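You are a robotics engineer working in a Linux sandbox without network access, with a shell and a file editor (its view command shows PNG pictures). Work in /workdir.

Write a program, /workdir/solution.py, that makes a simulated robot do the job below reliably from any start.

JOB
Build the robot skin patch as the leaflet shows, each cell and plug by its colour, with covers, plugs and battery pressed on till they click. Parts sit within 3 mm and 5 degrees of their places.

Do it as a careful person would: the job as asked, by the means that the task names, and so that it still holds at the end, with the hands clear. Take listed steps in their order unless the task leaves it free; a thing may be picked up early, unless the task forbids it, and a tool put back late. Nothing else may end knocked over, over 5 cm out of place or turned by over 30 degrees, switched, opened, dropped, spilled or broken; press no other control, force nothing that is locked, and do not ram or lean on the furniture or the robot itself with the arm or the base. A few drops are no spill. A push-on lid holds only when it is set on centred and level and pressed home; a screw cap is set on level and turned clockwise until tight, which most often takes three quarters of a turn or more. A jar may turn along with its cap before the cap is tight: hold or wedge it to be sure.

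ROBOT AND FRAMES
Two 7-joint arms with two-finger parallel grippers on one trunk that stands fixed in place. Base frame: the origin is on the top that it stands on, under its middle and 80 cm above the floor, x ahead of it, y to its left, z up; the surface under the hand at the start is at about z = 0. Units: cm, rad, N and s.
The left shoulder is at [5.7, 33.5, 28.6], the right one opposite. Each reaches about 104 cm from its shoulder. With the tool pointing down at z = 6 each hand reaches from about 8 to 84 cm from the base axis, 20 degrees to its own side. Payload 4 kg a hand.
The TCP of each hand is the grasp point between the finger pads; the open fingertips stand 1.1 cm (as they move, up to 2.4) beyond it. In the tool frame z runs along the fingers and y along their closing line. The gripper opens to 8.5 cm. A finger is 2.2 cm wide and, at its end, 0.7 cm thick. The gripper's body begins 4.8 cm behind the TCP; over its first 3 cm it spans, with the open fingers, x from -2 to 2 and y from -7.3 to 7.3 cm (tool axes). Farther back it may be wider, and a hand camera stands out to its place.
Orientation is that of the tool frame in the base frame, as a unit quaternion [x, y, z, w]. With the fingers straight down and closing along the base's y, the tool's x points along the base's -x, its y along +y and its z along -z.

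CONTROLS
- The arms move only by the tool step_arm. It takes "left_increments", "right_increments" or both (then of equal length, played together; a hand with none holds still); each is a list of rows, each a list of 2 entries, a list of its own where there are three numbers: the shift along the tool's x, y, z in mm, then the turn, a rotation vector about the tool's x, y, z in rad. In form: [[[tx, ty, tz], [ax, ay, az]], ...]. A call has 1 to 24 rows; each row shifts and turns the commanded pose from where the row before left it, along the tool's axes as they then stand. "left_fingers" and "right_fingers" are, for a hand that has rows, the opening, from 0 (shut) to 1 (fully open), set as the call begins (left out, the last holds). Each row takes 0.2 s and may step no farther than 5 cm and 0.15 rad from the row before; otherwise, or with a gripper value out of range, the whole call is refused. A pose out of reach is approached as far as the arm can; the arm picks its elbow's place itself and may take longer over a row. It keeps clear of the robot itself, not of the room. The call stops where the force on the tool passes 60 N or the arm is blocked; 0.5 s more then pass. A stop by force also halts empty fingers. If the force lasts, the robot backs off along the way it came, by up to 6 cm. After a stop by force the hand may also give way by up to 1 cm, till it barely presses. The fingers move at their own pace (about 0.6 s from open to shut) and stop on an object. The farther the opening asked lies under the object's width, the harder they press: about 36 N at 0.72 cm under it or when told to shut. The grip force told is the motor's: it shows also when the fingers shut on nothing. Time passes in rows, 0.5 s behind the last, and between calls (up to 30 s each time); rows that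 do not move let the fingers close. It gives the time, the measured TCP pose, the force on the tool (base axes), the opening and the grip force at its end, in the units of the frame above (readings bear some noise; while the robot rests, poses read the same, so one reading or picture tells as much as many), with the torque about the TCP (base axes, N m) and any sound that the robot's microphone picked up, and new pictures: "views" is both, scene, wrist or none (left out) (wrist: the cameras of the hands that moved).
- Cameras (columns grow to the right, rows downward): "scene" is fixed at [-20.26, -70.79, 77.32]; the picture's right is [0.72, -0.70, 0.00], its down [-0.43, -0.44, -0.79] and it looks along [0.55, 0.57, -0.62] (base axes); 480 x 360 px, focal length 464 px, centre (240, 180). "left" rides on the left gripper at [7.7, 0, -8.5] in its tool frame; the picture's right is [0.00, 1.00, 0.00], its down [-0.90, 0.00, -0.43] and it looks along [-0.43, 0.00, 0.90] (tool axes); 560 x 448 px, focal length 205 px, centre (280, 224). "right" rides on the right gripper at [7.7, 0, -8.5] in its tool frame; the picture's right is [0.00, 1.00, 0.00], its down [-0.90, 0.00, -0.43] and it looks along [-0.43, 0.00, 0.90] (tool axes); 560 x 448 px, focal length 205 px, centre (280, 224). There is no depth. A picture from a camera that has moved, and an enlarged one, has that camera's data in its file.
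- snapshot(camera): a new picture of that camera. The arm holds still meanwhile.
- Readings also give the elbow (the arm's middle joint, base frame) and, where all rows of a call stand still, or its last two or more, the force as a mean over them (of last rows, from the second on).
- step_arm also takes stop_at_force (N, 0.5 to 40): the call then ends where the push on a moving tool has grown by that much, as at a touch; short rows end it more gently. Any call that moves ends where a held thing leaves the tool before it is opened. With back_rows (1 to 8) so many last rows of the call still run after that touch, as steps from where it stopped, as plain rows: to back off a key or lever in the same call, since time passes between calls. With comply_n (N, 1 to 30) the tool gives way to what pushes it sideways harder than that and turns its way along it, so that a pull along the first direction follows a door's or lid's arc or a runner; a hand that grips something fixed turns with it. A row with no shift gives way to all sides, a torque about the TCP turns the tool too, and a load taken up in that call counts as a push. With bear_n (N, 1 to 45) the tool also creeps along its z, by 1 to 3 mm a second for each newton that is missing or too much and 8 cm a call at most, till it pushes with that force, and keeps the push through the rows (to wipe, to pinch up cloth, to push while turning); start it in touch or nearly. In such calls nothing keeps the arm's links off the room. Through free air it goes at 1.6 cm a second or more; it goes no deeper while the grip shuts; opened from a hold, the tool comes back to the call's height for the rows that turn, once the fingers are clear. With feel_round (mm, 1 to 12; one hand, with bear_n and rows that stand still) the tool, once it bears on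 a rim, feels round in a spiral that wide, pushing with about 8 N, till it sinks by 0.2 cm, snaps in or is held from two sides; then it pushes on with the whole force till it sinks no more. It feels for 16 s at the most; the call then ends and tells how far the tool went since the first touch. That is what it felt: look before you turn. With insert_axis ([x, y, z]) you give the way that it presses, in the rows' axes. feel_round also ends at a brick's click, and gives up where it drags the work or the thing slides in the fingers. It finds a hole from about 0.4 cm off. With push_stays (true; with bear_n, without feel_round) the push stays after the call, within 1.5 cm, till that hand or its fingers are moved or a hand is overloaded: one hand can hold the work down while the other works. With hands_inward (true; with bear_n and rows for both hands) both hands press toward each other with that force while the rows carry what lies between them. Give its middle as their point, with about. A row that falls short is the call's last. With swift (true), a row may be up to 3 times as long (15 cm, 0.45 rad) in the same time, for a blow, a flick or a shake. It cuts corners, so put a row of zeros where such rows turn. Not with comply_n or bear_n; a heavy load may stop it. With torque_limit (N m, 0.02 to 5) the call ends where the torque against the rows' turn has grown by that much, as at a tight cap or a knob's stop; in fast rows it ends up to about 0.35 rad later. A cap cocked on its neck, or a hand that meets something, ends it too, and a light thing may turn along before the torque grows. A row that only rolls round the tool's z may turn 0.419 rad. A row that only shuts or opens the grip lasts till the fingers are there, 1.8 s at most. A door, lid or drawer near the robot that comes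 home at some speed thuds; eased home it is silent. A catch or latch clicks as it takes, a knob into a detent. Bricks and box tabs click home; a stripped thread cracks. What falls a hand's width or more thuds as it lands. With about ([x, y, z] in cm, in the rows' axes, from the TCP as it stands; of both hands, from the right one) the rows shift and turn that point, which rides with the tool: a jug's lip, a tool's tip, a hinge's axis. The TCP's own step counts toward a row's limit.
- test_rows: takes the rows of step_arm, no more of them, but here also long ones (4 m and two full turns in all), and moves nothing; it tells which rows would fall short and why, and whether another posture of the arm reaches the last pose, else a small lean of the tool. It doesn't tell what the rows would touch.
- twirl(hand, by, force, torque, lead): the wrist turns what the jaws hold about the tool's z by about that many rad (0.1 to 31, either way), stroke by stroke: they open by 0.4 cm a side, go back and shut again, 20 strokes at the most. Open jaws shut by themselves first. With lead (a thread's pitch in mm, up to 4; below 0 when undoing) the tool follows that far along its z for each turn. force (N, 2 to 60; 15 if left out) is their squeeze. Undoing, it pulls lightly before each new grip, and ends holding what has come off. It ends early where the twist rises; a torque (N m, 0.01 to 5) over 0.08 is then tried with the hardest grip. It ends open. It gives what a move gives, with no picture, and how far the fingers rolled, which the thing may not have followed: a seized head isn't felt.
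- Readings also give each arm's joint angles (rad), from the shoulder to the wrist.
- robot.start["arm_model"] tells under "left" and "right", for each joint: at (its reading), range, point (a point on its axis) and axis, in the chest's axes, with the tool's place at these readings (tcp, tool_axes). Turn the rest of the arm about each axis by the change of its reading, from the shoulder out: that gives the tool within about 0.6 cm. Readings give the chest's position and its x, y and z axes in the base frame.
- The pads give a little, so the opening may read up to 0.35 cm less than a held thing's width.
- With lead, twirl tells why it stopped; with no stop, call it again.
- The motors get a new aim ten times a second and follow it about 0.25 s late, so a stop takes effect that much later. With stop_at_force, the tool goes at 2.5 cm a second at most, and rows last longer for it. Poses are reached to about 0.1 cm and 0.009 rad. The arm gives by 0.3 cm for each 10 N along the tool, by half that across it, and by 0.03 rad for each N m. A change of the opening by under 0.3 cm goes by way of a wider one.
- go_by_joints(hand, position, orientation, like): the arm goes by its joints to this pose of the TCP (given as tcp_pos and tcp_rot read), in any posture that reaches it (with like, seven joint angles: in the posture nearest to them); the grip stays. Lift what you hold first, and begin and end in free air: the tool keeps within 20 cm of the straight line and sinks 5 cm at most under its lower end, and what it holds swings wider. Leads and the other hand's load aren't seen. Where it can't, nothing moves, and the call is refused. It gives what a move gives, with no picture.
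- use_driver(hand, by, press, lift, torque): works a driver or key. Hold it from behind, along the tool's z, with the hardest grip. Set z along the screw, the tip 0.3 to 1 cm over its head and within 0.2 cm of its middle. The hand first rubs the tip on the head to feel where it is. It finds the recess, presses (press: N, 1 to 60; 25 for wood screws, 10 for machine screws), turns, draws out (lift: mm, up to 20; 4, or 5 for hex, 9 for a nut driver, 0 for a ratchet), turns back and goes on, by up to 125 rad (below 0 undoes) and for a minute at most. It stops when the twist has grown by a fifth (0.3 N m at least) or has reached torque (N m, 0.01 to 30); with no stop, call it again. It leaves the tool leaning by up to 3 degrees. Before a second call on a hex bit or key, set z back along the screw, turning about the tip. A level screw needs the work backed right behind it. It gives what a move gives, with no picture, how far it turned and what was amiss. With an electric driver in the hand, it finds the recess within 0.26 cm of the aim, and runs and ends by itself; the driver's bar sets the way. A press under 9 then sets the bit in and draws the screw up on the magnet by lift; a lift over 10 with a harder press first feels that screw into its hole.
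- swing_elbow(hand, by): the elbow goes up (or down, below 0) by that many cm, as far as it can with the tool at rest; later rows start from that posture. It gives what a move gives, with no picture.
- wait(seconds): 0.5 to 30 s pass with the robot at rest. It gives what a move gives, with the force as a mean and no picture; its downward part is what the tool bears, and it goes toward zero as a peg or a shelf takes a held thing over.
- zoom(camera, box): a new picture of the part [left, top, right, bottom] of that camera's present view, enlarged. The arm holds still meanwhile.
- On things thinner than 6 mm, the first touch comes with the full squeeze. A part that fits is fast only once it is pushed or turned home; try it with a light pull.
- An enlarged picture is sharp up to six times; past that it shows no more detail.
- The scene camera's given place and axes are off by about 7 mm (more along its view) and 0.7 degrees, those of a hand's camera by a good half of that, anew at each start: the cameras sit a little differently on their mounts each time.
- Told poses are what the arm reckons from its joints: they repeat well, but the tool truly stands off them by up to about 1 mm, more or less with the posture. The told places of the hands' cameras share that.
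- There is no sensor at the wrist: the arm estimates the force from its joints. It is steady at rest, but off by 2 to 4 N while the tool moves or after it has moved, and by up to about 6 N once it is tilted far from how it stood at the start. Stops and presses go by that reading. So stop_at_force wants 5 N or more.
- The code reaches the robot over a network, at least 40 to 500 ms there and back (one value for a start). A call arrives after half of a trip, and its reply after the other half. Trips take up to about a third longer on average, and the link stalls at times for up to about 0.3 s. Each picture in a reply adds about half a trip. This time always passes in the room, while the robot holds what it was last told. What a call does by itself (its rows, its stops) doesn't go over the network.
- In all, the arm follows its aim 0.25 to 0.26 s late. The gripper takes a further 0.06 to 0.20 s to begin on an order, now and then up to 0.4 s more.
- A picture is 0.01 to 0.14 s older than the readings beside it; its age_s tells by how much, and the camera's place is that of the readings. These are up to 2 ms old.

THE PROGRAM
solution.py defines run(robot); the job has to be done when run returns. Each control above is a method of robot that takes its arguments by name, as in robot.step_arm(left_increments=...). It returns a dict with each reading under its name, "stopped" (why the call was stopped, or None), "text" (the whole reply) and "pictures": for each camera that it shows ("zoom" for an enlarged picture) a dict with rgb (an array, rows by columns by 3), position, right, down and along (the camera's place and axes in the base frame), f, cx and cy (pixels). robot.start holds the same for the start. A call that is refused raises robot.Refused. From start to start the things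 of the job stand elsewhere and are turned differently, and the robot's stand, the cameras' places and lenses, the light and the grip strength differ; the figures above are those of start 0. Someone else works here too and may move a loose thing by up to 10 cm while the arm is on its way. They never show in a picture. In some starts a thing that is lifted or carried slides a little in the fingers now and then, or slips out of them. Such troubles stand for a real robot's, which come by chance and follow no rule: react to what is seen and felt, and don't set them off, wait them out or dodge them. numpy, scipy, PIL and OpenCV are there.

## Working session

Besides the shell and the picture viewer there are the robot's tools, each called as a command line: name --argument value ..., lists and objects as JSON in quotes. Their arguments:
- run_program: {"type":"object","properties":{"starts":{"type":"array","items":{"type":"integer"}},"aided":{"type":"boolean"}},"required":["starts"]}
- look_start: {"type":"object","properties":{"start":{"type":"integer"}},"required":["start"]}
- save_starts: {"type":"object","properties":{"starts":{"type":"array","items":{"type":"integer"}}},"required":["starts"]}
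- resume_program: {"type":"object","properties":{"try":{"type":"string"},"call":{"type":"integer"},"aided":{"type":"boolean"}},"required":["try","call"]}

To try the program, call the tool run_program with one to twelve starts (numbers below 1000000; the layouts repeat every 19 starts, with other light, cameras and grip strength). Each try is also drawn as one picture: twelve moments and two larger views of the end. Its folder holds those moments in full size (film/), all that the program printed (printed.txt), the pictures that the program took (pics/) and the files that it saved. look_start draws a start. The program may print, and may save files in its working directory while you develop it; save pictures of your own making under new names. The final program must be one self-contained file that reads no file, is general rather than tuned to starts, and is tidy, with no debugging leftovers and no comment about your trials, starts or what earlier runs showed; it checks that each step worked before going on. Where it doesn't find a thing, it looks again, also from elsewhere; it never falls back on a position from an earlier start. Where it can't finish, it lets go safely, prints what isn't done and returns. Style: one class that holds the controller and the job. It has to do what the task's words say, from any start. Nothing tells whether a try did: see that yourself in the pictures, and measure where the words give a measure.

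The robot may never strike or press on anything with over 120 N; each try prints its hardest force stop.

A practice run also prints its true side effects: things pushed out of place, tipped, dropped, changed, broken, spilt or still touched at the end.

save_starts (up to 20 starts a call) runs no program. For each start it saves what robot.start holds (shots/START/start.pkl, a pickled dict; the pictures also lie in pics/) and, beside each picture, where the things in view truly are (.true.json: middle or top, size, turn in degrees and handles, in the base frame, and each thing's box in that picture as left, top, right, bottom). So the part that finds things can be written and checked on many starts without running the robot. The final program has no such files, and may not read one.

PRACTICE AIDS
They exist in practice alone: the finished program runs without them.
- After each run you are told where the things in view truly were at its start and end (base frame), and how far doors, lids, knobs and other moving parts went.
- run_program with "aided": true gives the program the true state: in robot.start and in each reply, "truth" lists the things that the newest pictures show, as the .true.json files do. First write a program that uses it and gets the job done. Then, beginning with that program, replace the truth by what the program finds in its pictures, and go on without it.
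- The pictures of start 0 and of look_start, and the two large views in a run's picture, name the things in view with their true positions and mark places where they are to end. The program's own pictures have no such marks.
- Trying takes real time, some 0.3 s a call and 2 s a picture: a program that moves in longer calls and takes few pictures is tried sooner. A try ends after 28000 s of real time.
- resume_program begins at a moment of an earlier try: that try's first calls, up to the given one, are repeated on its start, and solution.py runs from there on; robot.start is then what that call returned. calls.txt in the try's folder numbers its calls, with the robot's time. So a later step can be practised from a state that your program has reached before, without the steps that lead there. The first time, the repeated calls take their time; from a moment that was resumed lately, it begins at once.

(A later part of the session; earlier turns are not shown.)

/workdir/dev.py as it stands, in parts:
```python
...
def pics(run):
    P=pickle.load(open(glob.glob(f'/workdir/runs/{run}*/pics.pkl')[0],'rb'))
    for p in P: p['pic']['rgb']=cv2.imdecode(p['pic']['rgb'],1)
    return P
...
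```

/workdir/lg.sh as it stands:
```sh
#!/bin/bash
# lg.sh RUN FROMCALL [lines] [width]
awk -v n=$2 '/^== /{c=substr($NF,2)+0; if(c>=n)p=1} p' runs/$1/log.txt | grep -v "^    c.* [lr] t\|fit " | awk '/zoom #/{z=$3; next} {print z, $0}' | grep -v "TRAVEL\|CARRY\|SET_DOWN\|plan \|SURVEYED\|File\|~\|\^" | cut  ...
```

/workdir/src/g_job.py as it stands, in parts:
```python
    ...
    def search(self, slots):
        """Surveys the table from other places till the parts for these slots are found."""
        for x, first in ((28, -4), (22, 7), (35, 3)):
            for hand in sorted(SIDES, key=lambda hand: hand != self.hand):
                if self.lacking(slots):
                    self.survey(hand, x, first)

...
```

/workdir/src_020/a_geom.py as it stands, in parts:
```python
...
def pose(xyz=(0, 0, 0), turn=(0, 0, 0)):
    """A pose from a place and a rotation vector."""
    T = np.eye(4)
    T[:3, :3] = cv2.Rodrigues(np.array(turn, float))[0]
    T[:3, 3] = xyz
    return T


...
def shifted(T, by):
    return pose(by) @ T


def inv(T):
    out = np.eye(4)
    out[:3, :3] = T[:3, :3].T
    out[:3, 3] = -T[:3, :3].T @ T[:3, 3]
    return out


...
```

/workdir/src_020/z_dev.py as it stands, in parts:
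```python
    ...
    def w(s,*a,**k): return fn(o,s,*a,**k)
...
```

```bash
cd /workdir && ./lg.sh 020_start87 364 26 200; echo; ./lg.sh 020_start83 460 22 200; echo; ./lg.sh 020_start82 484 40 200
```

```text
 == hub [9.2, 2.8] c379
#113   seen hub [15.0, -24.4, 1.5] t6 s0.68; battery [17.8, -29.9, 1.6] t1 s0.64; cover [2.6, -57.5, 1.1] t13 s0.35
#116   seen hub [18.3, -22.8, 1.6] t1 s0.67
#116   LOOKED AROUND [23.3, -15.8, 6.2]
#116 END hub False try 1 cpu 78 real 1110
#116 == hub [9.2, 2.8] c397
#118   seen battery [17.8, -29.9, 1.6] t1 s0.63; hub [18.3, -22.8, 1.5] t0 s0.67
#122   seat ok togo [0.02, -0.01, 0.08] clicks 7
#123 END hub True try 2 cpu 82 real 1166
#125 == red plug [9.2, -0.8] c424
#127   seen red plug [15.9, 35.1, 2.4] t0 s0.66; yellow plug [14.2, 28.5, 1.8] t1 s0.68; holder [18.8, 33.5, 1.0] t0 s0.37
#131   seat ok togo [0.03, -0.04, 0.13] clicks 8
#131 END red plug True try 1 cpu 87 real 1230
#131 == yellow plug [9.2, 2.6] c446
#133   seen yellow plug [14.2, 28.5, 1.8] t0 s0.68
#137   seat ok togo [0.12, 0.0, 0.21] clicks 9
#137 END yellow plug True try 1 cpu 91 real 1281
#137 == black plug [9.2, 6.0] c467
#139   seen black plug [19.1, 13.6, 2.4] t0 s0.64; holder [19.1, 19.5, 1.0] t0 s0.43
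#144   seat ok togo [0.14, -0.03, 0.28] clicks 10
#144 END black plug True try 1 cpu 94 real 1334
#146 == battery [9.2, -6.8] c497
#148   seen battery [17.8, -29.8, 1.7] t1 s0.57
#152   seat ok togo [-0.0, 0.03, -0.09] clicks 11
#152 END battery True try 1 cpu 98 real 1424

 == battery [9.2, -6.8] c477
#142   seen battery [24.3, -15.9, 1.7] t1 s0.60
#146   seat ok togo [0.05, -0.07, 0.1] clicks 11
#146 END battery True try 1 cpu 82 real 1322

 == battery [9.2, -6.8] c484
#149   seen battery [19.0, -37.8, 1.4] t9 s0.55
#155   seen 
#155   LOOKED AROUND [22.8, -7.8, 1.4]
#155 END battery False try 1 cpu 103 real 1438
#155 == battery [9.2, -6.8] c512
#157   seen battery [25.6, -37.5, 1.7] t0 s0.55
#161   seat ok togo [-0.07, -0.05, 0.0] clicks 11
#161 END battery True try 2 cpu 107 real 1502
```

```bash
cd /workdir && ./lg.sh 020_start89 281 22 200; echo; ./lg.sh 020_start90 259 22 200; echo; ./lg.sh 020_start81 428 22 200
```

```text
 == cover [-6.8, 4.8] c281
#88   seen cover [38.3, -30.0, 1.5] t1 s0.55
#89   PICK FAILED
#89 END cover False try 1 cpu 58 real 850
#89 == cover [-6.8, 4.8] c293
#91   seen cover [38.3, -37.0, 1.5] t0 s0.57
#95   seat ok togo [-0.05, -0.05, -0.05] clicks 4
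#95 END cover True try 2 cpu 60 real 914
#95 == cover [-9.6, 0.0] c315
#97   seen cover [27.2, -37.6, 1.4] t0 s0.68
#101   seat ok togo [0.0, -0.08, -0.05] clicks 5
#101 END cover True try 1 cpu 63 real 984
#101 == cover [-6.8, -4.8] c337
#103   seen cover [27.3, -54.1, 0.8] t0 s0.58
#107   seat ok togo [-0.01, 0.02, -0.03] clicks 6
#107 END cover True try 1 cpu 66 real 1053
#107 == cover [-1.2, -4.8] c359
#109   seen 
#111   seen cover [29.2, -27.2, 1.5] t1 s0.53
#111   LOOKED AROUND [38.3, -30.0, 1.5]
#111 END cover False try 1 cpu 75 real 1082
#111 == cover [-1.2, -4.8] c367

 == cover [-1.2, 4.8] c259
#82   seen hub [23.7, -33.3, 1.5] t0 s0.67; cover [30.6, -35.0, 1.4] t0 s0.69
#83   PICK FAILED
#83 END cover False try 1 cpu 61 real 824
#83 == cover [-1.2, 4.8] c271
#85   seen cover [38.2, -35.0, 1.4] t1 s0.68; cover [31.4, -28.8, 1.4] t0 s0.72
#89   seat ok togo [-0.08, 0.06, -0.04] clicks 3
#89 END cover True try 2 cpu 64 real 888
#89 == cover [-6.8, 4.8] c292
#91   seen cover [31.4, -28.8, 1.4] t0 s0.60
#95   seat ok togo [-0.05, 0.02, 0.04] clicks 4
#95 END cover True try 1 cpu 68 real 953
#95 == cover [-9.6, 0.0] c313
#97   seen cover [30.6, -42.0, 1.5] t0 s0.64
#101   seat ok togo [0.04, -0.09, -0.06] clicks 5
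#101 END cover True try 1 cpu 71 real 1023
#101 == cover [-6.8, -4.8] c335
#103   seen cover [38.2, -42.0, 1.5] t1 s0.56
#107   seat ok togo [-0.05, -0.03, -0.06] clicks 6
#107 END cover True try 1 cpu 73 real 1088
#107 == cover [-1.2, -4.8] c357
#109   seen cover [34.6, -54.2, 1.1] t9 s0.65

 == red plug [9.2, -0.8] c442
#135   seen red plug [21.0, 30.7, 2.4] t0 s0.59; holder [23.9, 33.5, 1.0] t0 s0.32
#139   seat ok togo [0.02, -0.04, 0.11] clicks 8
#139 END red plug True try 1 cpu 110 real 1300
#139 == yellow plug [9.2, 2.6] c464
#141   seen yellow plug [26.0, 26.5, 2.4] t2 s0.48; holder [23.9, 33.5, 1.0] t0 s0.32
#145   seat ok togo [0.06, -0.1, 0.15] clicks 9
#145 END yellow plug True try 1 cpu 113 real 1352
#145 == black plug [9.2, 6.0] c485
#147   seen black plug [26.1, 17.0, 2.4] t0 s0.57; holder [24.0, 19.4, 1.0] t0 s0.31
#151   seat ok togo [0.06, -0.08, 0.32] clicks 10
#151 END black plug True try 1 cpu 116 real 1409
#153 == battery [9.2, -6.8] c511
#155   seen battery [31.6, -43.4, 1.6] t1 s0.50
#160   seat ok togo [0.04, 0.07, 0.05] clicks 11
#160 END battery True try 1 cpu 120 real 1503
```

```bash
cd /workdir && seg(){ awk -v a="c$2 " -v n=$3 'index($0,a)&&!f{f=1} f&&n-->0' runs/$1/log.txt | cut -c1-190; echo; }; seg 020_start87 365 22; seg 020_start83 463 20; seg 020_start82 490 34
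```

```text
    c365 r t612.2 3 [18.27, -2.57, 9.79] F[1.2, 1.2, 0.1] w4.16   
    c366 zoom #109  
  fit measure_grip s0.57 d[-0.03, -0.06, 0.01] r[-0.3, 0.2, 0.0]
    c367 zoom #110  
  fit measure_slot s0.60 d[0.0, -0.01, 0.02] r[-0.0, -0.0, 0.0]
    c368 r t615.1 8 [18.35, -2.49, 7.16] F[0.6, 1.1, 0.6] w4.16 {'sf': 14}  
    c369 zoom #111  
  fit measure_grip s0.60 d[-0.0, 0.0, 0.01] r[0.1, -0.1, -0.1]
    c370 r t616.5 2 [18.32, -2.53, 6.78] F[-0.9, 1.7, -0.5] w4.16   
    c371 r t619.1 9 [18.34, -2.57, 5.02] F[-1.3, 0.8, 0.9] w4.16 {'sf': 7}  
    c372 r t621.0 6 [18.28, -2.58, 4.89] F[-3.8, -2.0, 12.2] w4.16 {'bear_n': 14}  ['heard: snap']
  seat ok togo [-0.0, -0.03, -0.04] clicks 7
    c373 r t622.5 1 [18.29, -2.55, 4.88] F[-1.2, 1.0, 0.8] w4.67 {'fingers': np.float64(0.55)}  ['heard: pop']
    c374 r t624.0 4 [18.35, -2.55, 7.71] F[-0.4, 0.1, 0.5] w4.67   
END cover True try 1 cpu 66 real 1038
    c375 r t625.7 1 [18.34, -2.56, 7.68] F[-0.5, 0.0, 0.1] w0.0 {'fingers': 0.0}  
    c376 r t626.9 2 [18.2, -2.58, 8.44] F[0.6, 1.7, 0.3] w0.0   
    c377 r t630.3 14 [18.21, -2.61, 5.67] F[-0.8, -1.3, 3.3] w0.0 {'sf': 7} stop stopped in row 14 (right hand): touch ['heard: snap']
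    c378 r t632.2 6 [18.21, -2.61, 5.65] F[-1.7, -4.2, 20.5] w0.0 {'bear_n': 20}  
    c379 r t633.7 4 [18.22, -2.55, 8.3] F[-0.9, 0.0, 0.4] w0.0   
  PRESS_HOME True
== hub [9.2, 2.8] c379

    c463 zoom #136  
  fit measure_grip s0.67 d[0.0, 0.04, -0.05] r[-0.3, -0.0, -0.1]
    c464 zoom #137  
  fit measure_slot s0.59 d[0.04, -0.03, 0.08] r[-0.1, -0.0, 0.1]
  fit measure_slot s0.81 d[0.01, 0.05, -0.05] r[-0.1, 0.0, -0.1]
    c465 l t742.8 9 [37.3, 6.91, 7.72] F[-0.4, -0.5, 1.8] w1.68 {'sf': 14}  
    c466 zoom #138  
  fit measure_grip s0.66 d[-0.0, -0.03, 0.04] r[0.2, -0.0, -0.1]
    c467 l t744.0 2 [37.28, 6.98, 7.31] F[1.1, -0.6, 1.0] w1.68   
    c468 l t745.2 7 [37.28, 6.97, 7.31] F[0.5, -0.2, 0.8] w1.68 {'sf': 7} stop stopped in row 3 (left hand): touch 
    c469 l t747.0 6 [37.32, 6.93, 7.28] F[-0.4, 1.2, 13.7] w1.68 {'bear_n': 14}  
    c470 l t748.8 6 [37.39, 6.67, 7.17] F[-3.1, -1.5, 16.8] w1.68 {'bear_n': 19}  
    c471 l t753.6 6 [37.38, 6.49, 6.41] F[-0.2, -1.2, 2.5] w1.72 {'bear_n': 14, 'feel_round': 3} STOP stopped in row 6 (left hand): it sank and bears again, or is held from two sides ['heard
  seat ok togo [0.07, -0.49, 0.51] clicks 10
    c472 l t755.1 1 [37.38, 6.49, 6.4] F[0.4, -1.0, 1.6] w2.16 {'fingers': np.float64(0.26)}  
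    c473 l t756.5 4 [37.41, 6.46, 9.72] F[0.4, -1.7, -0.7] w2.16   
END black plug True try 1 cpu 79 real 1257
    c474 l t759.1 9 [39.45, 9.57, 15.43] F[0.3, -1.4, -0.6] w2.16   
    c475 zoom #139  
    c476 l t760.9 5 [31.87, 1.34, 15.36] F[1.1, -0.2, 0.4] w2.16   

    c490 r t852.1 8 [26.0, -54.05, 26.05] F[-2.5, 0.9, -0.3] w4.56   
    c491 l t853.5 1 [25.95, 53.96, 25.94] F[-0.3, 0.3, 0.2] w5.37 {'fingers': np.float64(0.62)}  
    c492 l t859.1 24 [21.18, -0.61, 15.39] F[-0.1, 1.0, 0.1] w5.37   
    c493 l t862.4 13 [18.1, -36.07, 8.47] F[1.4, -0.7, 1.3] w5.37   
    c494 zoom #150  
  fit pick s0.68 d[0.12, -0.05, -0.08] r[0.1, -0.0, 0.1]
    c495 l t864.0 2 [18.3, -36.99, 7.63] F[1.1, 0.5, 0.0] w5.37   
    c496 l t866.7 10 [18.92, -37.09, 3.61] F[1.4, 0.4, 1.6] w5.37 {'sf': 7}  
    c497 l t868.5 1 [18.93, -37.11, 3.65] F[0.1, 2.2, 0.8] w4.41 {'fingers': 0.0}  
    c498 l t869.9 3 [18.64, -37.07, 5.62] F[1.6, 0.5, -0.2] w4.41   
    c499 l t874.6 19 [23.65, -7.8, 9.59] F[-0.6, -0.6, 0.6] w4.41   
    c500 zoom #151  
  fit measure_grip s0.78 d[-0.06, 0.07, 0.55] r[-0.1, -3.1, 0.0]
  CARRY NONE
  CARRY NONE
    c501 l t878.3 11 [26.36, -37.03, 8.17] F[0.4, -1.2, 0.7] w4.41   
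    c502 zoom #152  
  fit measure_grip s0.71 d[0.35, 0.19, -0.42] r[6.2, -9.4, -0.1]
    c503 l t880.2 3 [26.56, -36.97, 8.5] F[0.7, -1.2, 1.5] w4.41   
    c504 zoom #153  
  fit measure_grip s0.53 d[-0.01, -0.01, 0.0] r[-0.2, 0.4, -0.0]
    c505 l t881.7 2 [26.49, -36.97, 6.45] F[0.1, -0.3, 0.3] w4.41   
    c506 l t885.0 13 [26.55, -36.93, 3.92] F[0.5, -1.3, 2.8] w4.41 {'sf': 5} stop stopped in row 12 (left hand): touch 
    c507 l t886.3 1 [26.55, -36.93, 3.91] F[-0.3, -1.9, 2.1] w5.28 {'fingers': np.float64(0.62)}  
    c508 l t887.9 4 [26.54, -36.92, 7.23] F[0.2, -0.9, 2.0] w5.28   
  SET_DOWN
    c509 l t891.2 12 [32.57, -5.49, 21.6] F[0.3, -0.5, 0.8] w5.28   
    c510 zoom #154  
    c511 l t893.7 7 [17.85, 0.91, 21.5] F[-0.1, 0.1, -0.1] w5.28   
    c512 zoom #155  
  seen 
  LOOKED AROUND [22.8, -7.8, 1.4]
END battery False try 1 cpu 103 real 1438
== battery [9.2, -6.8] c512
```

```bash
cd /workdir && seg(){ awk -v a="c$2 " -v n=$3 'index($0,a)&&!f{f=1} f&&n-->0' runs/$1/log.txt | cut -c1-190; echo; }; seg 020_start89 285 14; seg 020_start90 263 14; seg 020_start81 433 22
```

```text
    c285 zoom #88  
  seen cover [38.3, -30.0, 1.5] t1 s0.55
  plan right 1.0 w4.16 pick [38.26, -30.02, 3.22] tilt 0.5 yaw 59.9 place [36.47, 2.13, 4.03] tilt 0.0 yaw 58.8 level 1>1
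    c286 r t538.2 1 [36.57, -33.77, 10.27] F[0.7, -0.8, 0.1] w5.08 {'fingers': np.float64(0.6)}  
    c287 r t540.9 9 [38.31, -29.99, 7.65] F[-0.1, -2.0, 0.2] w5.08   
    c288 zoom #89  
  fit pick s0.62 d[0.02, -0.02, -0.07] r[-0.5, -0.2, -0.1]
    c289 r t542.7 2 [38.27, -30.01, 7.12] F[-0.2, -2.2, -0.3] w5.08   
    c290 r t545.4 9 [38.28, -29.98, 3.09] F[-1.3, -0.4, -0.4] w5.08 {'sf': 7}  
    c291 r t546.8 1 [38.31, -30.01, 3.07] F[-2.0, -0.8, -0.3] w0.0 {'fingers': 0.0}  
    c292 r t548.4 1 [38.31, -30.01, 3.06] F[-1.5, -0.4, -0.2] w5.36 {'fingers': np.float64(0.63)}  
    c293 r t550.1 4 [38.24, -29.99, 6.41] F[0.2, -3.0, 0.1] w5.36   
  PICK FAILED
END cover False try 1 cpu 58 real 850

    c263 zoom #82  
  seen hub [23.7, -33.3, 1.5] t0 s0.67; cover [30.6, -35.0, 1.4] t0 s0.69
  plan right 1.3 w4.16 pick [30.91, -34.98, 3.14] tilt 8.9 yaw -0.1 place [31.99, -7.39, 4.01] tilt 9.0 yaw 5.8 level 1>1
    c264 r t520.3 1 [31.1, -38.71, 10.57] F[-1.4, 2.9, 1.8] w5.03 {'fingers': np.float64(0.6)}  
    c265 r t521.8 3 [30.88, -34.96, 7.64] F[1.2, 0.3, 1.3] w5.03   
    c266 zoom #83  
  fit pick s0.72 d[-0.04, -0.01, -0.03] r[-0.2, 0.3, -0.2]
    c267 r t523.7 2 [30.9, -34.99, 7.06] F[-0.7, 0.8, 1.0] w5.03   
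    c268 r t526.3 9 [30.92, -34.99, 3.14] F[-1.0, 2.1, 3.4] w5.03 {'sf': 7}  
    c269 r t528.0 1 [30.89, -35.0, 3.13] F[0.9, 0.8, 2.7] w0.0 {'fingers': 0.0}  
    c270 r t529.4 1 [30.89, -35.01, 3.16] F[0.9, 1.9, 1.6] w5.38 {'fingers': np.float64(0.63)}  
    c271 r t531.1 4 [30.9, -35.01, 6.43] F[0.3, 0.6, 1.8] w5.38   
  PICK FAILED
END cover False try 1 cpu 61 real 824

    c433 r t738.8 5 [17.05, -9.06, 4.76] F[1.2, -1.7, 0.5] w4.0 {'sf': 7}  
    c434 r t740.6 6 [17.07, -9.07, 4.72] F[0.3, -2.4, 9.6] w4.0 {'bear_n': 10}  
  seat ok togo [0.04, -0.01, 0.05] clicks 7
    c435 r t742.3 1 [17.08, -9.07, 4.72] F[0.2, -0.4, 0.5] w4.56 {'fingers': np.float64(0.53)}  
    c436 r t743.8 4 [17.05, -9.02, 7.76] F[0.7, -1.3, 0.9] w4.56   
    c437 r t744.8 2 [17.03, -9.09, 11.74] F[0.4, 0.8, -0.3] w4.56   
    c438 zoom #131  
  fit measure_slot s0.64 d[0.02, -0.07, 0.02] r[-0.0, -0.1, -0.1]
  fit looks_seated s0.75 d[-0.01, 0.02, 0.06] r[0.7, 0.0, 0.2]
END hub True try 2 cpu 106 real 1243
    c439 r t748.7 14 [15.13, -1.03, 14.02] F[0.8, -1.4, -0.3] w4.56   
    c440 zoom #132  
    c441 r t750.7 5 [18.88, -11.39, 16.42] F[-0.2, -1.0, 0.7] w4.56   
    c442 zoom #133  
  fit measure_slot s0.67 d[0.0, -0.04, 0.04] r[-0.0, -0.1, -0.0]
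  fit looks_seated s0.63 d[-0.14, -0.24, -0.25] r[-1.0, 1.6, 0.4]
  NOT SEATED
  fit measure_slot s0.63 d[-0.0, -0.02, -0.01] r[0.0, 0.0, -0.0]
  fit looks_seated s0.61 d[-0.05, 0.01, -0.05] r[0.3, 0.1, -0.1]
== red plug [9.2, -0.8] c442
    c443 r t754.9 15 [25.86, -54.02, 26.05] F[-0.1, -0.9, 0.3] w4.56   
    c444 l t758.4 13 [24.79, 33.63, 10.93] F[-1.1, -2.3, -0.2] w3.48   
```

```bash
cd /workdir && cat > st3.py <<'E'
import re,glob,sys,numpy as np
rows={}
for d in sorted(glob.glob('runs/01[6-9]_*')+glob.glob('runs/02*')):
    try: t=open(d+'/log.txt').read()
    except: continue
    for blk in t.split('\n== ')[1:]:
        name=blk.split(' [')[0]
        if 'CHAOS' in blk: continue
        m=re.search(r'seat (ok|FAILED) togo (\[.*?\])',blk)
        if not m: continue
        pre=blk[:m.start()]
        g=re.findall(r'fit measure_grip s([\d.]+) d(\[.*?\]) r(\[.*?\])',pre)
        pl=re.search(r'plan (\w+) [\d.]+ w([\d.]+) pick .*? tilt ([\d.]+) yaw [-\d.]+ place .*? tilt ([\d.]+) yaw ([-\d.]+) level (\S+)',blk)
        ds=np.array([eval(x[1]) for x in g])
        rows.setdefault(name,[]).append((d[5:],m.group(1),eval(m.group(2)),ds.sum(0).round(2).tolist(),[x[0] for x in g],pl.groups() if pl else None,'feel' if 'feel_round' in pre else '19' if "'bear_n': 19" in pre else ''))
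for n,r in rows.items():
    a=np.array([x[2] for x in r]); d=np.array([x[3] for x in r])
    print(n,len(r),'togo z',np.percentile(a[:,2],[1,10,50,90,99]).round(2),'xy',np.percentile(np.hypot(a[:,0],a[:,1]),[50,90,99]).round(2),'dz',np.percentile(d[:,2],[1,10,50,90,99]).round(2),'feel',sum(x[6]=='feel' for x in r),'19',sum(x[6]=='19' for x in r),'fail',sum(x[1]!='ok' for x in r))
for x in rows[sys.argv[1]]: print(*x)
E
python st3.py "black plug"
```

```text
purple cell 120 togo z [-0.07 -0.04  0.01  0.04  0.08] xy [0.03 0.06 0.07] dz [-0.29 -0.06  0.01  0.07  1.46] feel 0 19 6 fail 0
orange cell 120 togo z [-0.07 -0.02  0.01  0.04  0.06] xy [0.03 0.06 0.08] dz [-0.26 -0.05  0.02  0.08  2.11] feel 0 19 3 fail 0
green cell 184 togo z [-0.09 -0.06 -0.01  0.03  0.9 ] xy [0.04 0.06 0.3 ] dz [-0.33 -0.07  0.    0.06  1.96] feel 4 19 16 fail 5
cover 425 togo z [-0.13 -0.09 -0.05  0.    1.47] xy [0.06 0.11 0.28] dz [-0.37 -0.08  0.    0.07  0.14] feel 18 19 8 fail 17
hub 55 togo z [-0.04  0.02  0.05  0.09  0.12] xy [0.04 0.07 0.08] dz [-0.16 -0.07  0.02  0.07  0.09] feel 0 19 0 fail 0
red plug 53 togo z [-0.53 -0.06  0.09  0.14  0.19] xy [0.06 0.11 0.24] dz [-0.29 -0.13 -0.03  0.05  0.06] feel 2 19 0 fail 0
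yellow plug 64 togo z [-0.78 -0.73  0.15  0.21  0.25] xy [0.08 0.29 0.38] dz [-0.17 -0.08  0.03  0.13  0.17] feel 12 19 1 fail 0
black plug 54 togo z [0.11 0.21 0.3  0.54 0.82] xy [0.11 0.35 0.49] dz [0.01 0.05 0.16 0.34 0.45] feel 8 19 1 fail 2
battery 48 togo z [-0.17 -0.02  0.03  0.11  0.32] xy [0.09 0.14 0.19] dz [-0.2  -0.06  0.02  0.09  0.19] feel 0 19 0 fail 0
016_start33 ok [0.09, 0.05, 0.33] [0.12, 0.04, 0.08] ['0.61', '0.59'] ('right', '1.7', '0.3', '0.0', '20.9', '1>1') 
016_start34 ok [0.15, -0.07, 0.21] [0.13, -0.02, 0.12] ['0.68', '0.69'] ('left', '1.7', '17.8', '18.0', '-3.0', '1>1') 
016_start36 ok [0.08, 0.0, 0.27] [0.15, -0.06, 0.13] ['0.58', '0.57', '0.57'] ('left', '1.7', '17.8', '18.0', '-11.4', '1>1') 
016_start38 ok [0.19, -0.04, 0.23] [0.1, -0.03, 0.11] ['0.57', '0.58'] ('left', '1.7', '17.7', '18.0', '-14.6', '1>1') 
016_start40 ok [0.09, -0.01, 0.31] [0.13, -0.05, 0.17] ['0.66', '0.68', '0.65'] ('left', '1.7', '8.9', '9.0', '-20.9', '1>1') 
016_start42 ok [0.01, 0.14, 0.35] [0.01, 0.15, 0.18] ['0.64', '0.61'] ('left', '1.7', '26.2', '63.0', '-100.8', '0>1') 
017_start43 ok [0.2, -0.09, 0.48] [0.27, -0.12, 0.21] ['0.62', '0.64', '0.60'] ('left', '1.7', '8.3', '9.0', '-25.1', '1>1') 
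017_start44 ok [0.13, -0.1, 0.24] [0.18, 0.0, 0.13] ['0.60', '0.60', '0.59'] ('left', '1.7', '8.7', '9.0', '-10.6', '1>1') 
017_start45 ok [0.05, -0.48, 0.25] [-0.04, -0.32, 0.34] ['0.62', '0.65', '0.63'] ('left', '1.7', '17.7', '18.0', '-91.2', '1>1') feel
017_start46 ok [-0.14, -0.3, 0.51] [-0.14, -0.17, 0.28] ['0.55', '0.56', '0.57'] ('left', '1.7', '18.0', '18.0', '-119.7', '1>1') feel
017_start47 ok [0.03, -0.11, 0.29] [0.04, -0.13, 0.22] ['0.67', '0.66', '0.63'] ('left', '1.7', '8.6', '9.0', '-75.6', '1>1') 
017_start48 ok [0.06, -0.09, 0.31] [0.14, -0.06, 0.2] ['0.66', '0.66', '0.66'] ('left', '1.7', '8.7', '9.0', '-20.2', '1>1') 
017_start49 ok [0.2, -0.33, 0.58] [0.16, -0.21, 0.35] ['0.72', '0.70', '0.65'] ('left', '1.7', '9.1', '9.0', '-56.4', '1>1') 19
017_start51 ok [0.03, 0.08, 0.32] [0.01, 0.08, 0.19] ['0.65', '0.61'] ('left', '1.7', '28.5', '63.0', '-105.8', '0>1') 
017_start52 ok [0.05, 0.03, 0.25] [0.07, 0.08, 0.05] ['0.66', '0.67'] ('left', '1.7', '45.6', '45.0', '-129.6', '0>1') 
017_start53 ok [0.08, 0.03, 0.26] [0.08, 0.0, 0.04] ['0.67', '0.66'] ('left', '1.7', '17.7', '18.0', '-3.2', '1>1') 
017_start54 ok [0.27, -0.02, 0.58] [0.36, -0.11, 0.33] ['0.66', '0.66', '0.65'] ('left', '1.7', '17.8', '18.0', '-17.6', '1>1') feel
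018_start55 ok [0.16, -0.07, 0.41] [0.08, 0.02, 0.2] ['0.63', '0.68', '0.65'] ('left', '1.7', '17.6', '18.0', '-11.4', '1>1') 
018_start56 ok [0.34, -0.12, 0.31] [0.25, -0.1, 0.32] ['0.67', '0.69', '0.71'] ('left', '1.7', '17.8', '18.0', '-16.7', '1>1') feel
018_start57 ok [-0.02, 0.06, 0.22] [-0.01, -0.01, 0.08] ['0.69', '0.69'] ('right', '1.7', '44.5', '45.0', '-59.8', '0>1') 
018_start58 ok [0.16, -0.09, 0.45] [0.05, -0.06, 0.21] ['0.67', '0.69', '0.66'] ('left', '1.7', '9.1', '9.0', '-44.0', '1>1') 
018_start59 ok [0.14, -0.08, 0.31] [0.14, -0.06, 0.21] ['0.62', '0.65', '0.62'] ('left', '1.7', '8.6', '9.0', '-20.9', '1>1') 
018_start60 ok [0.09, -0.05, 0.32] [0.14, -0.04, 0.1] ['0.65', '0.64'] ('left', '1.7', '0.1', '0.0', '-19.8', '1>1') 
018_start61 ok [0.06, 0.08, 0.09] [0.06, 0.02, 0.06] ['0.57', '0.59'] ('right', '1.7', '36.7', '36.0', '63.8', '0>1') 
018_start62 ok [0.1, -0.02, 0.44] [0.11, 0.01, 0.21] ['0.69', '0.67'] ('left', '1.7', '26.3', '63.0', '170.1', '0>1') 
018_start63 ok [-0.0, 0.07, 0.46] [0.03, 0.0, 0.14] ['0.62', '0.63'] ('left', '1.7', '27.8', '63.0', '-101.0', '0>1') 
018_start64 ok [-0.02, -0.13, 0.31] [0.0, -0.09, 0.06] ['0.69', '0.67'] ('left', '1.7', '17.8', '18.0', '-91.4', '1>1') 
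018_start65 ok [0.12, 0.4, 0.12] [0.11, 0.46, 0.0] ['0.66', '0.66', '0.64'] ('left', '1.7', '35.3', '54.0', '75.3', '0>1') feel
018_start66 ok [0.05, -0.08, 0.2] [0.03, -0.08, 0.07] ['0.68', '0.65'] ('left', '1.7', '8.9', '9.0', '-75.3', '1>1') 
019_start67 FAILED [0.12, 0.14, 0.61] [0.26, 0.25, 0.44] ['0.67', '0.70', '0.68'] ('right', '1.7', '8.8', '9.0', '40.0', '1>1') 
019_start67 FAILED [-0.03, 0.0, 1.06] [0.52, -0.01, 0.36] ['0.67', '0.68', '0.66'] ('right', '1.7', '5.5', '9.0', '-5.0', '1>1') feel
019_start68 ok [0.05, -0.04, 0.27] [0.14, -0.05, 0.18] ['0.66', '0.67'] ('left', '1.7', '8.8', '9.0', '-11.7', '1>1') 
019_start69 ok [0.14, -0.06, 0.27] [0.06, -0.03, 0.12] ['0.59', '0.61'] ('left', '1.7', '8.9', '9.0', '-16.6', '1>1') 
019_start70 ok [0.11, 0.01, 0.21] [0.13, 0.04, 0.11] ['0.69', '0.68'] ('left', '1.7', '9.0', '9.0', '13.9', '1>1') 
019_start71 ok [0.21, 0.34, 0.55] [0.3, 0.14, 0.46] ['0.62', '0.64', '0.65'] ('left', '1.7', '8.7', '9.0', '21.1', '1>1') feel
019_start72 ok [0.11, 0.01, 0.22] [0.12, -0.02, 0.02] ['0.68', '0.65', '0.67'] ('left', '1.7', '17.8', '18.0', '-3.3', '1>1') 
019_start73 ok [0.11, -0.02, 0.31] [0.05, 0.02, 0.04] ['0.61', '0.65'] ('left', '1.7', '18.2', '18.0', '-17.9', '1>1') 
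019_start74 ok [0.14, 0.01, 0.28] [0.11, -0.04, 0.1] ['0.67', '0.68'] ('left', '1.7', '17.8', '18.0', '-11.2', '1>1') 
019_start75 ok [0.09, -0.08, 0.29] [0.08, -0.04, 0.22] ['0.67', '0.67', '0.68'] ('left', '1.7', '17.8', '18.0', '-16.5', '1>1') 
019_start76 ok [0.09, -0.02, 0.22] [0.13, -0.05, 0.15] ['0.63', '0.63', '0.62'] ('left', '1.7', '17.7', '18.0', '-14.8', '1>1') 
019_start77 ok [0.05, -0.07, 0.29] [0.01, -0.05, 0.15] ['0.58', '0.53'] ('left', '1.7', '8.9', '9.0', '-88.7', '1>1') 
019_start78 ok [0.19, -0.14, 0.56] [0.26, -0.1, 0.37] ['0.58', '0.60'] ('left', '1.7', '9.0', '9.0', '-21.5', '1>1') 
020_start79 ok [0.07, -0.02, 0.18] [0.1, -0.06, 0.1] ['0.72', '0.69'] ('left', '1.7', '0.6', '0.0', '-20.2', '1>1') 
020_start80 ok [-0.11, 0.05, 0.42] [0.01, 0.07, 0.24] ['0.55', '0.56'] ('left', '1.7', '27.2', '63.0', '-101.4', '0>1') 
020_start81 ok [0.06, -0.08, 0.32] [0.05, 0.0, 0.14] ['0.63', '0.59'] ('left', '1.7', '8.9', '9.0', '-24.7', '1>1') 
020_start82 ok [0.06, -0.03, 0.25] [0.16, -0.02, 0.26] ['0.63', '0.67', '0.68'] ('left', '1.7', '8.4', '9.0', '-10.8', '1>1') 
020_start83 ok [0.07, -0.49, 0.51] [-0.01, -0.18, 0.18] ['0.68', '0.67', '0.66'] ('left', '1.7', '18.1', '18.0', '-91.2', '1>1') feel
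020_start84 ok [0.11, -0.03, 0.24] [0.01, -0.03, 0.11] ['0.66', '0.63'] ('left', '1.7', '18.2', '18.0', '15.1', '1>1') 
020_start85 ok [0.02, -0.09, 0.33] [0.02, -0.08, 0.02] ['0.66', '0.63'] ('left', '1.7', '9.2', '9.0', '-75.5', '1>1') 
020_start86 ok [0.1, -0.01, 0.25] [0.06, -0.03, 0.14] ['0.64', '0.67'] ('left', '1.7', '9.3', '9.0', '-19.7', '1>1') 
020_start87 ok [0.14, -0.03, 0.28] [0.08, -0.02, 0.16] ['0.68', '0.67', '0.68'] ('left', '1.7', '9.1', '9.0', '-11.6', '1>1') 
020_start88 ok [0.13, -0.09, 0.31] [0.13, -0.05, 0.19] ['0.67', '0.66', '0.67'] ('left', '1.7', '8.7', '9.0', '-15.8', '1>1') 
020_start89 ok [0.07, 0.02, 0.29] [0.12, 0.01, 0.19] ['0.65', '0.66', '0.65'] ('left', '1.7', '8.6', '9.0', '14.1', '1>1') 
020_start90 ok [0.06, 0.04, 0.28] [0.14, 0.02, 0.17] ['0.62', '0.62'] ('left', '1.7', '8.7', '9.0', '20.8', '1>1') 
```

```bash
cd /workdir && python st3.py "yellow plug" | tail -64 | awk '/feel|19$|FAILED/' | cut -c1-170; python st3.py "cover" | tail -425 | awk '/feel|19$|FAILED/' | cut -c1-170; grep -h -A12 '"name": "[a-z]* plug"' -r shots/*/*.true.json shots/*/pics/*.true.json 2>/dev/null | tr -d ' \n' | sed 's/"name"/\n"name"/g' | cut -c1-120 | sort | uniq | awk 'NR%6==0' | head -20; cat show2.py
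```

```text
017_start46 ok [0.01, -0.1, 0.13] [-0.01, -0.37, -0.21] ['0.66', '0.59'] ('left', '1.7', '45.0', '45.0', '-89.7', '0>1') 19
017_start50 ok [0.15, 0.1, 0.08] [0.34, 0.38, -0.08] ['0.59', '0.60', '0.60'] ('left', '1.7', '16.0', '63.0', '44.0', '0>1') feel
019_start67 ok [0.06, 0.24, -0.56] [-0.03, -0.02, 0.08] ['0.64', '0.65'] ('left', '1.7', '26.9', '27.0', '10.1', '1>1') feel
019_start67 ok [0.11, 0.36, -0.77] [0.05, 0.03, -0.05] ['0.70', '0.68'] ('right', '1.7', '9.0', '9.0', '10.0', '1>1') feel
019_start67 ok [-0.29, 0.0, -0.73] [0.15, 0.09, 0.1] ['0.73', '0.75'] ('right', '1.7', '9.5', '9.0', '10.0', '1>1') feel
019_start67 ok [-0.26, 0.05, -0.74] [0.19, 0.11, 0.15] ['0.72', '0.74'] ('right', '1.7', '10.4', '9.0', '10.0', '1>1') feel
019_start67 ok [0.07, 0.28, -0.75] [0.13, 0.08, 0.02] ['0.69', '0.68'] ('right', '1.7', '10.6', '9.0', '10.0', '1>1') feel
019_start67 ok [-0.0, 0.39, -0.78] [0.13, -0.01, 0.04] ['0.69', '0.68'] ('right', '1.7', '10.2', '9.0', '10.0', '1>1') feel
019_start67 ok [-0.01, 0.38, -0.62] [0.17, 0.03, 0.05] ['0.72', '0.71'] ('right', '1.7', '10.5', '9.0', '25.0', '1>1') feel
019_start67 ok [-0.32, 0.06, -0.73] [0.18, 0.11, 0.12] ['0.71', '0.73'] ('right', '1.7', '9.8', '9.0', '10.0', '1>1') feel
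019_start67 ok [-0.02, 0.27, -0.73] [0.17, 0.11, 0.16] ['0.70', '0.67'] ('right', '1.7', '10.8', '9.0', '10.0', '1>1') feel
019_start67 ok [0.02, 0.36, -0.71] [0.12, 0.08, 0.06] ['0.73', '0.73'] ('right', '1.7', '9.8', '9.0', '10.0', '1>1') feel
019_start67 ok [-0.31, -0.04, -0.78] [0.16, 0.02, 0.13] ['0.70', '0.69'] ('right', '1.7', '10.8', '9.0', '10.0', '1>1') feel
016_start32 FAILED [-0.45, 0.18, 1.48] [-0.07, 0.01, -0.02] ['0.51', '0.52'] ('right', '4.16', '20.8', '18.0', '-1.2', '1>1') feel
016_start32 FAILED [-0.07, 0.16, 1.46] [-0.08, 0.01, -0.05] ['0.57', '0.58'] ('right', '4.16', '8.8', '9.0', '-1.2', '1>1') feel
016_start32 FAILED [-0.12, -0.06, 1.47] [-0.04, -0.06, 0.03] ['0.53', '0.51'] ('right', '4.16', '9.0', '9.0', '58.8', '1>1') feel
016_start33 FAILED [-0.1, -0.19, 1.45] [0.0, -0.01, 0.04] ['0.55', '0.55'] ('right', '4.16', '11.7', '0.0', '5.9', '1>1') feel
016_start35 FAILED [-0.06, -0.01, 1.47] [0.86, 1.34, -0.45] ['0.45', '0.33', '0.34', '0.46', '0.48'] ('right', '4.16', '17.4', '18.0', '57.4', '1>1') feel
016_start35 FAILED [-0.11, -0.27, 1.46] [-0.05, -0.1, -0.01] ['0.51', '0.49'] ('right', '4.16', '8.4', '9.0', '57.4', '1>1') feel
016_start35 FAILED [-0.35, 0.17, 1.46] [-0.08, 0.01, -0.09] ['0.47', '0.47'] ('right', '4.16', '16.8', '18.0', '-2.6', '1>1') feel
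016_start35 FAILED [0.01, 0.15, 1.47] [0.08, -0.03, -0.02] ['0.55', '0.56'] ('right', '4.16', '8.3', '9.0', '-2.6', '1>1') feel
016_start35 FAILED [-0.02, 0.13, 1.5] [-0.05, -0.03, -0.01] ['0.53', '0.56'] ('right', '4.16', '8.6', '9.0', '-2.6', '1>1') feel
016_start35 FAILED [-0.1, -0.23, 1.3] [-0.07, -0.11, -0.21] ['0.48', '0.53'] ('right', '4.16', '8.8', '9.0', '57.4', '1>1') feel
016_start35 FAILED [-0.23, -0.12, 1.23] [-0.09, -0.16, -0.21] ['0.56', '0.58'] ('right', '4.16', '1.9', '0.0', '57.4', '1>1') feel
016_start35 FAILED [-0.31, -0.07, 1.26] [-0.57, -0.91, -0.11] ['0.36', '0.23', '0.24', '0.49', '0.49', '0.51', '0.52', '0.49', '0.52'] ('right', '4.16', '8.9', '9.0', '57
016_start35 FAILED [-0.16, -0.06, 1.38] [-0.07, -0.08, -0.12] ['0.48', '0.55'] ('right', '4.16', '8.1', '9.0', '57.4', '1>1') feel
016_start39 FAILED [0.24, 0.25, 1.3] [0.03, 0.01, -0.21] ['0.52', '0.58'] ('left', '4.16', '11.9', '0.0', '-88.9', '1>1') feel
016_start39 FAILED [-0.06, 0.13, 1.28] [-0.06, -0.04, -0.3] ['0.63', '0.64', '0.63'] ('right', '4.16', '0.8', '0.0', '31.1', '1>1') feel
016_start39 FAILED [-0.08, 0.08, 1.28] [-0.09, -0.06, -0.26] ['0.64', '0.64', '0.63'] ('right', '4.16', '0.8', '0.0', '31.1', '1>1') feel
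017_start44 ok [-0.03, -0.08, -0.05] [0.0, -0.04, 0.0] ['0.57', '0.56'] ('right', '4.16', '0.2', '0.0', '64.1', '1>1') 19
017_start46 ok [-0.05, -0.03, -0.08] [0.03, 0.05, -0.03] ['0.55', '0.55'] ('right', '4.16', '0.3', '0.0', '60.3', '1>1') 19
017_start53 ok [-0.16, -0.08, 0.09] [0.0, 0.0, 0.03] ['0.69', '0.67'] ('right', '4.16', '0.6', '0.0', '-3.1', '1>1') feel
017_start53 ok [-0.17, 0.02, -0.04] [-0.05, 0.01, -0.01] ['0.70', '0.69'] ('right', '4.16', '2.7', '0.0', '-3.1', '1>1') 19
018_start55 FAILED [-0.24, -0.09, 1.33] [3.35, 0.23, -1.53] ['0.42', '0.40', '0.22', '0.42', '0.45', '0.45', '0.30', '0.45', '0.45', '0.21', '0.45', '0.45'] ('right', '4.
018_start55 ok [-0.03, 0.0, -0.07] [0.02, 0.0, 0.08] ['0.61', '0.63'] ('right', '4.16', '1.9', '0.0', '63.8', '1>1') 19
019_start74 ok [-0.04, -0.03, -0.04] [0.01, 0.0, 0.04] ['0.64', '0.64'] ('right', '4.16', '0.7', '0.0', '63.7', '1>1') 19
019_start74 ok [0.04, -0.07, -0.05] [0.01, -0.02, -0.03] ['0.60', '0.60'] ('right', '4.16', '8.3', '9.0', '123.7', '1>1') 19
019_start76 ok [-0.06, -0.08, -0.09] [0.01, 0.02, 0.02] ['0.62', '0.62'] ('right', '4.16', '9.0', '9.0', '60.4', '1>1') 19
020_start83 ok [0.03, -0.08, -0.06] [0.0, -0.09, -0.03] ['0.65', '0.67'] ('right', '4.16', '8.7', '9.0', '88.4', '1>1') 19
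import sys
from dev import *
ims=[]
for a in sys.argv[2:]:
    run,_,x=a.partition(':'); P=pics(run)
    for i in map(int,x.split(',')):
        p=P[i]; v=vw(p); im=np.clip(255*(v.tones/255.)**.7,0,255).astype(np.uint8)
        fits=[f for f in p.get('fits',[]) if f[2] in KN]
        items=[(KN[max(fits,key=lambda f:f[1])[2]],max(fits,key=lambda f:f[1])[0])] if fits else []
        for q in P[i:i+2]:
            if 'found' in q and (q is p or q['state']['n']>1 and 'found' not in p): items+=[(KN[n],T) for n,T,s in q['found']]; break
        for k,T in items: overlay(v,k.model,T,1,im=im)
        cv2.putText(im,run[-2:]+':'+str(i),(5,20),0,.7,(255,255,0),2); ims.append(im)
sheet(ims,min(len(ims),4 if len(ims)>6 else 3),'v.png',float(sys.argv[1]))
```

```bash
cd /workdir && OMP_NUM_THREADS=1 python show2.py 0.9 020_start83:136,138 020_start90:$(grep -A40 "== black plug" runs/020_start90/log.txt | grep -B1 "fit measure_grip" | grep -o "#[0-9]*" | tr -d '#' | tail -1) 019_start71:$(grep -A40 "== black plug" runs/019_start71/log.txt | grep -B1 "fit measure_grip" | grep -o "#[0-9]*" | tr -d '#' | tail -1)
```

```text
(no output)
```

View /workdir/v.png

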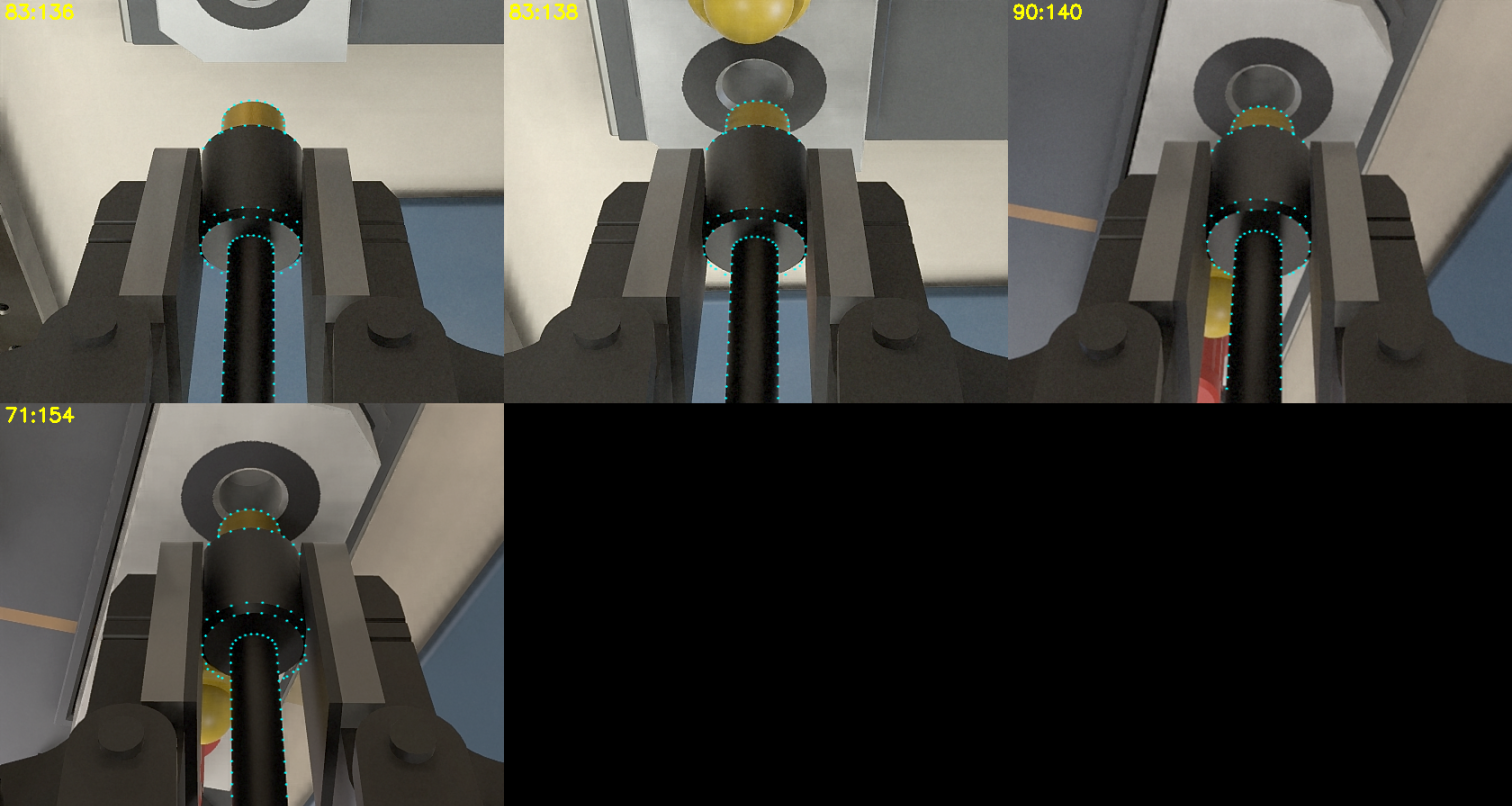

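```bash
cd /workdir && cat dev.py | head -40; cat > t32.py <<'E'
"""collect first measure_grip pictures of plugs with prior pose and final togo"""
from dev import *
import re,glob,pickle
out=[]
for d in sorted(glob.glob('runs/017_*')+glob.glob('runs/019_*')+glob.glob('runs/020_*')):
    t=open(d+'/log.txt').read(); P=None
    for blk in t.split('\n== ')[1:]:
        name=blk.split(' [')[0]
        if 'plug' not in name or (d.endswith('67') and name!='red plug'): continue
        m=re.search(r'seat ok togo (\[.*?\])',blk)
        if not m or 'CARRY' in blk: continue
        g=re.findall(r'zoom #(\d+) *\n  fit measure_grip s([\d.]+) d(\[.*?\]) r(\[.*?\])',blk[:m.start()])
        if not g: continue
        P=P or pics(d[5:])
        i=int(g[0][0]); p=P[i]; T=p['fits'][0][0]
        prior=pose(T[:3,3]-eval(g[0][2]),-np.radians(eval(g[0][3])))@pose(-T[:3,3])@T
        last=P[int(g[-1][0])]; held=inv(last['tool'])@last['fits'][0][0]
        true=shifted(p['tool']@held,-np.array(eval(m.group(1))))
        out.append(dict(run=d[5:],name=name,p=p,prior=prior,true=true,T=T,feel='feel_round' in blk))
pickle.dump(out,open('tmp/plugs.pkl','wb')); print(len(out))
E
OMP_NUM_THREADS=1 python t32.py
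```

```text
import pickle, sys, time
from tools import *
def srcs(*names):
    return ''.join(open('/workdir/src/'+n+'.py').read() for n in names)
exec(srcs('a_geom','b_view','c_parts','d_find','e_plan'))
CAMERA_MOUNT = pose([7.7, 0, -8.45], [-0.349, -0.349, 1.543])
def mk(pic, corr=np.eye(4), width=None, white=None): return make_view(pic,camera_pose(pic)@corr,[(camera_pose(pic)@inv(CAMERA_MOUNT),[] if width is None else hand_solids(round(width,1)))],white_of(pic['rgb']) if white is None else white)
def pics(run):
    P=pickle.load(open(glob.glob(f'/workdir/runs/{run}*/pics.pkl')[0],'rb'))
    for p in P: p['pic']['rgb']=cv2.imdecode(p['pic']['rgb'],1)
    return P
def vw(p): return make_view(p['pic'],p['tool']@p['mount'],[(p['tool'],hand_solids(round(p['width'],1)))],p['white'] if p['white'] is not None else white_of(p['pic']['rgb']))
KN={k.name:k for k in KINDS}
def overlay(view, model, T, k=2, blockers=(), im=None, col=(0,255,255), crop=None):
    if im is None: im=cv2.resize(np.clip(255*(view.tones/255.)**.7,0,255).astype(np.uint8),None,fx=k,fy=k,interpolation=cv2.INTER_CUBIC)
    s=scan_edges(view,model,T,0.05,list(blockers))
    if s:
        for p in project(view,apply(T,s.points)): cv2.circle(im,(int((p[0]*k-.5)*16),int((p[1]*k-.5)*16)),12,col,-1,cv2.LINE_AA,4)
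    if crop and s:
        p=project(view,apply(T,s.points))*k; c=(p.min(0)+p.max(0))/2
        im=cv2.getRectSubPix(im,(crop,crop),(float(int(c[0]))-.5,float(int(c[1]))-.5))
    return im
def bundle(views, build, params, T, free, stiff=None, rounds=3, reach=.12, slack=.05, blockers=()):
    """fit shape parameters and pose; each view gets a small free offset"""
    params=dict(params)
    n=len(views); off=np.zeros((n,3))
    for r in range(rounds):
        m=build(**params)
        sc=[scan_edges(v,m,shifted(T,o),reach,list(blockers)) for v,o in zip(views,off)]
        base=m.edges[:,:3]; D=[]
        for k in free:
            e=build(**{**params,k:params[k]+1e-5}).edges[:,:3]
            if e.shape!=base.shape: e=2*base-build(**{**params,k:params[k]-1e-5}).edges[:,:3]
            D.append((e-base)/1e-5)
        D=np.array(D)
        x=np.zeros(6+3*n+len(free)); x[6:6+3*n]=off.ravel()
        for w in np.geomspace(reach/2,.012,5):
            def ms(x):
                T2=T@pose(x[:3],x[3:6]); out=[]
                for i,s in enumerate(sc):
103
```

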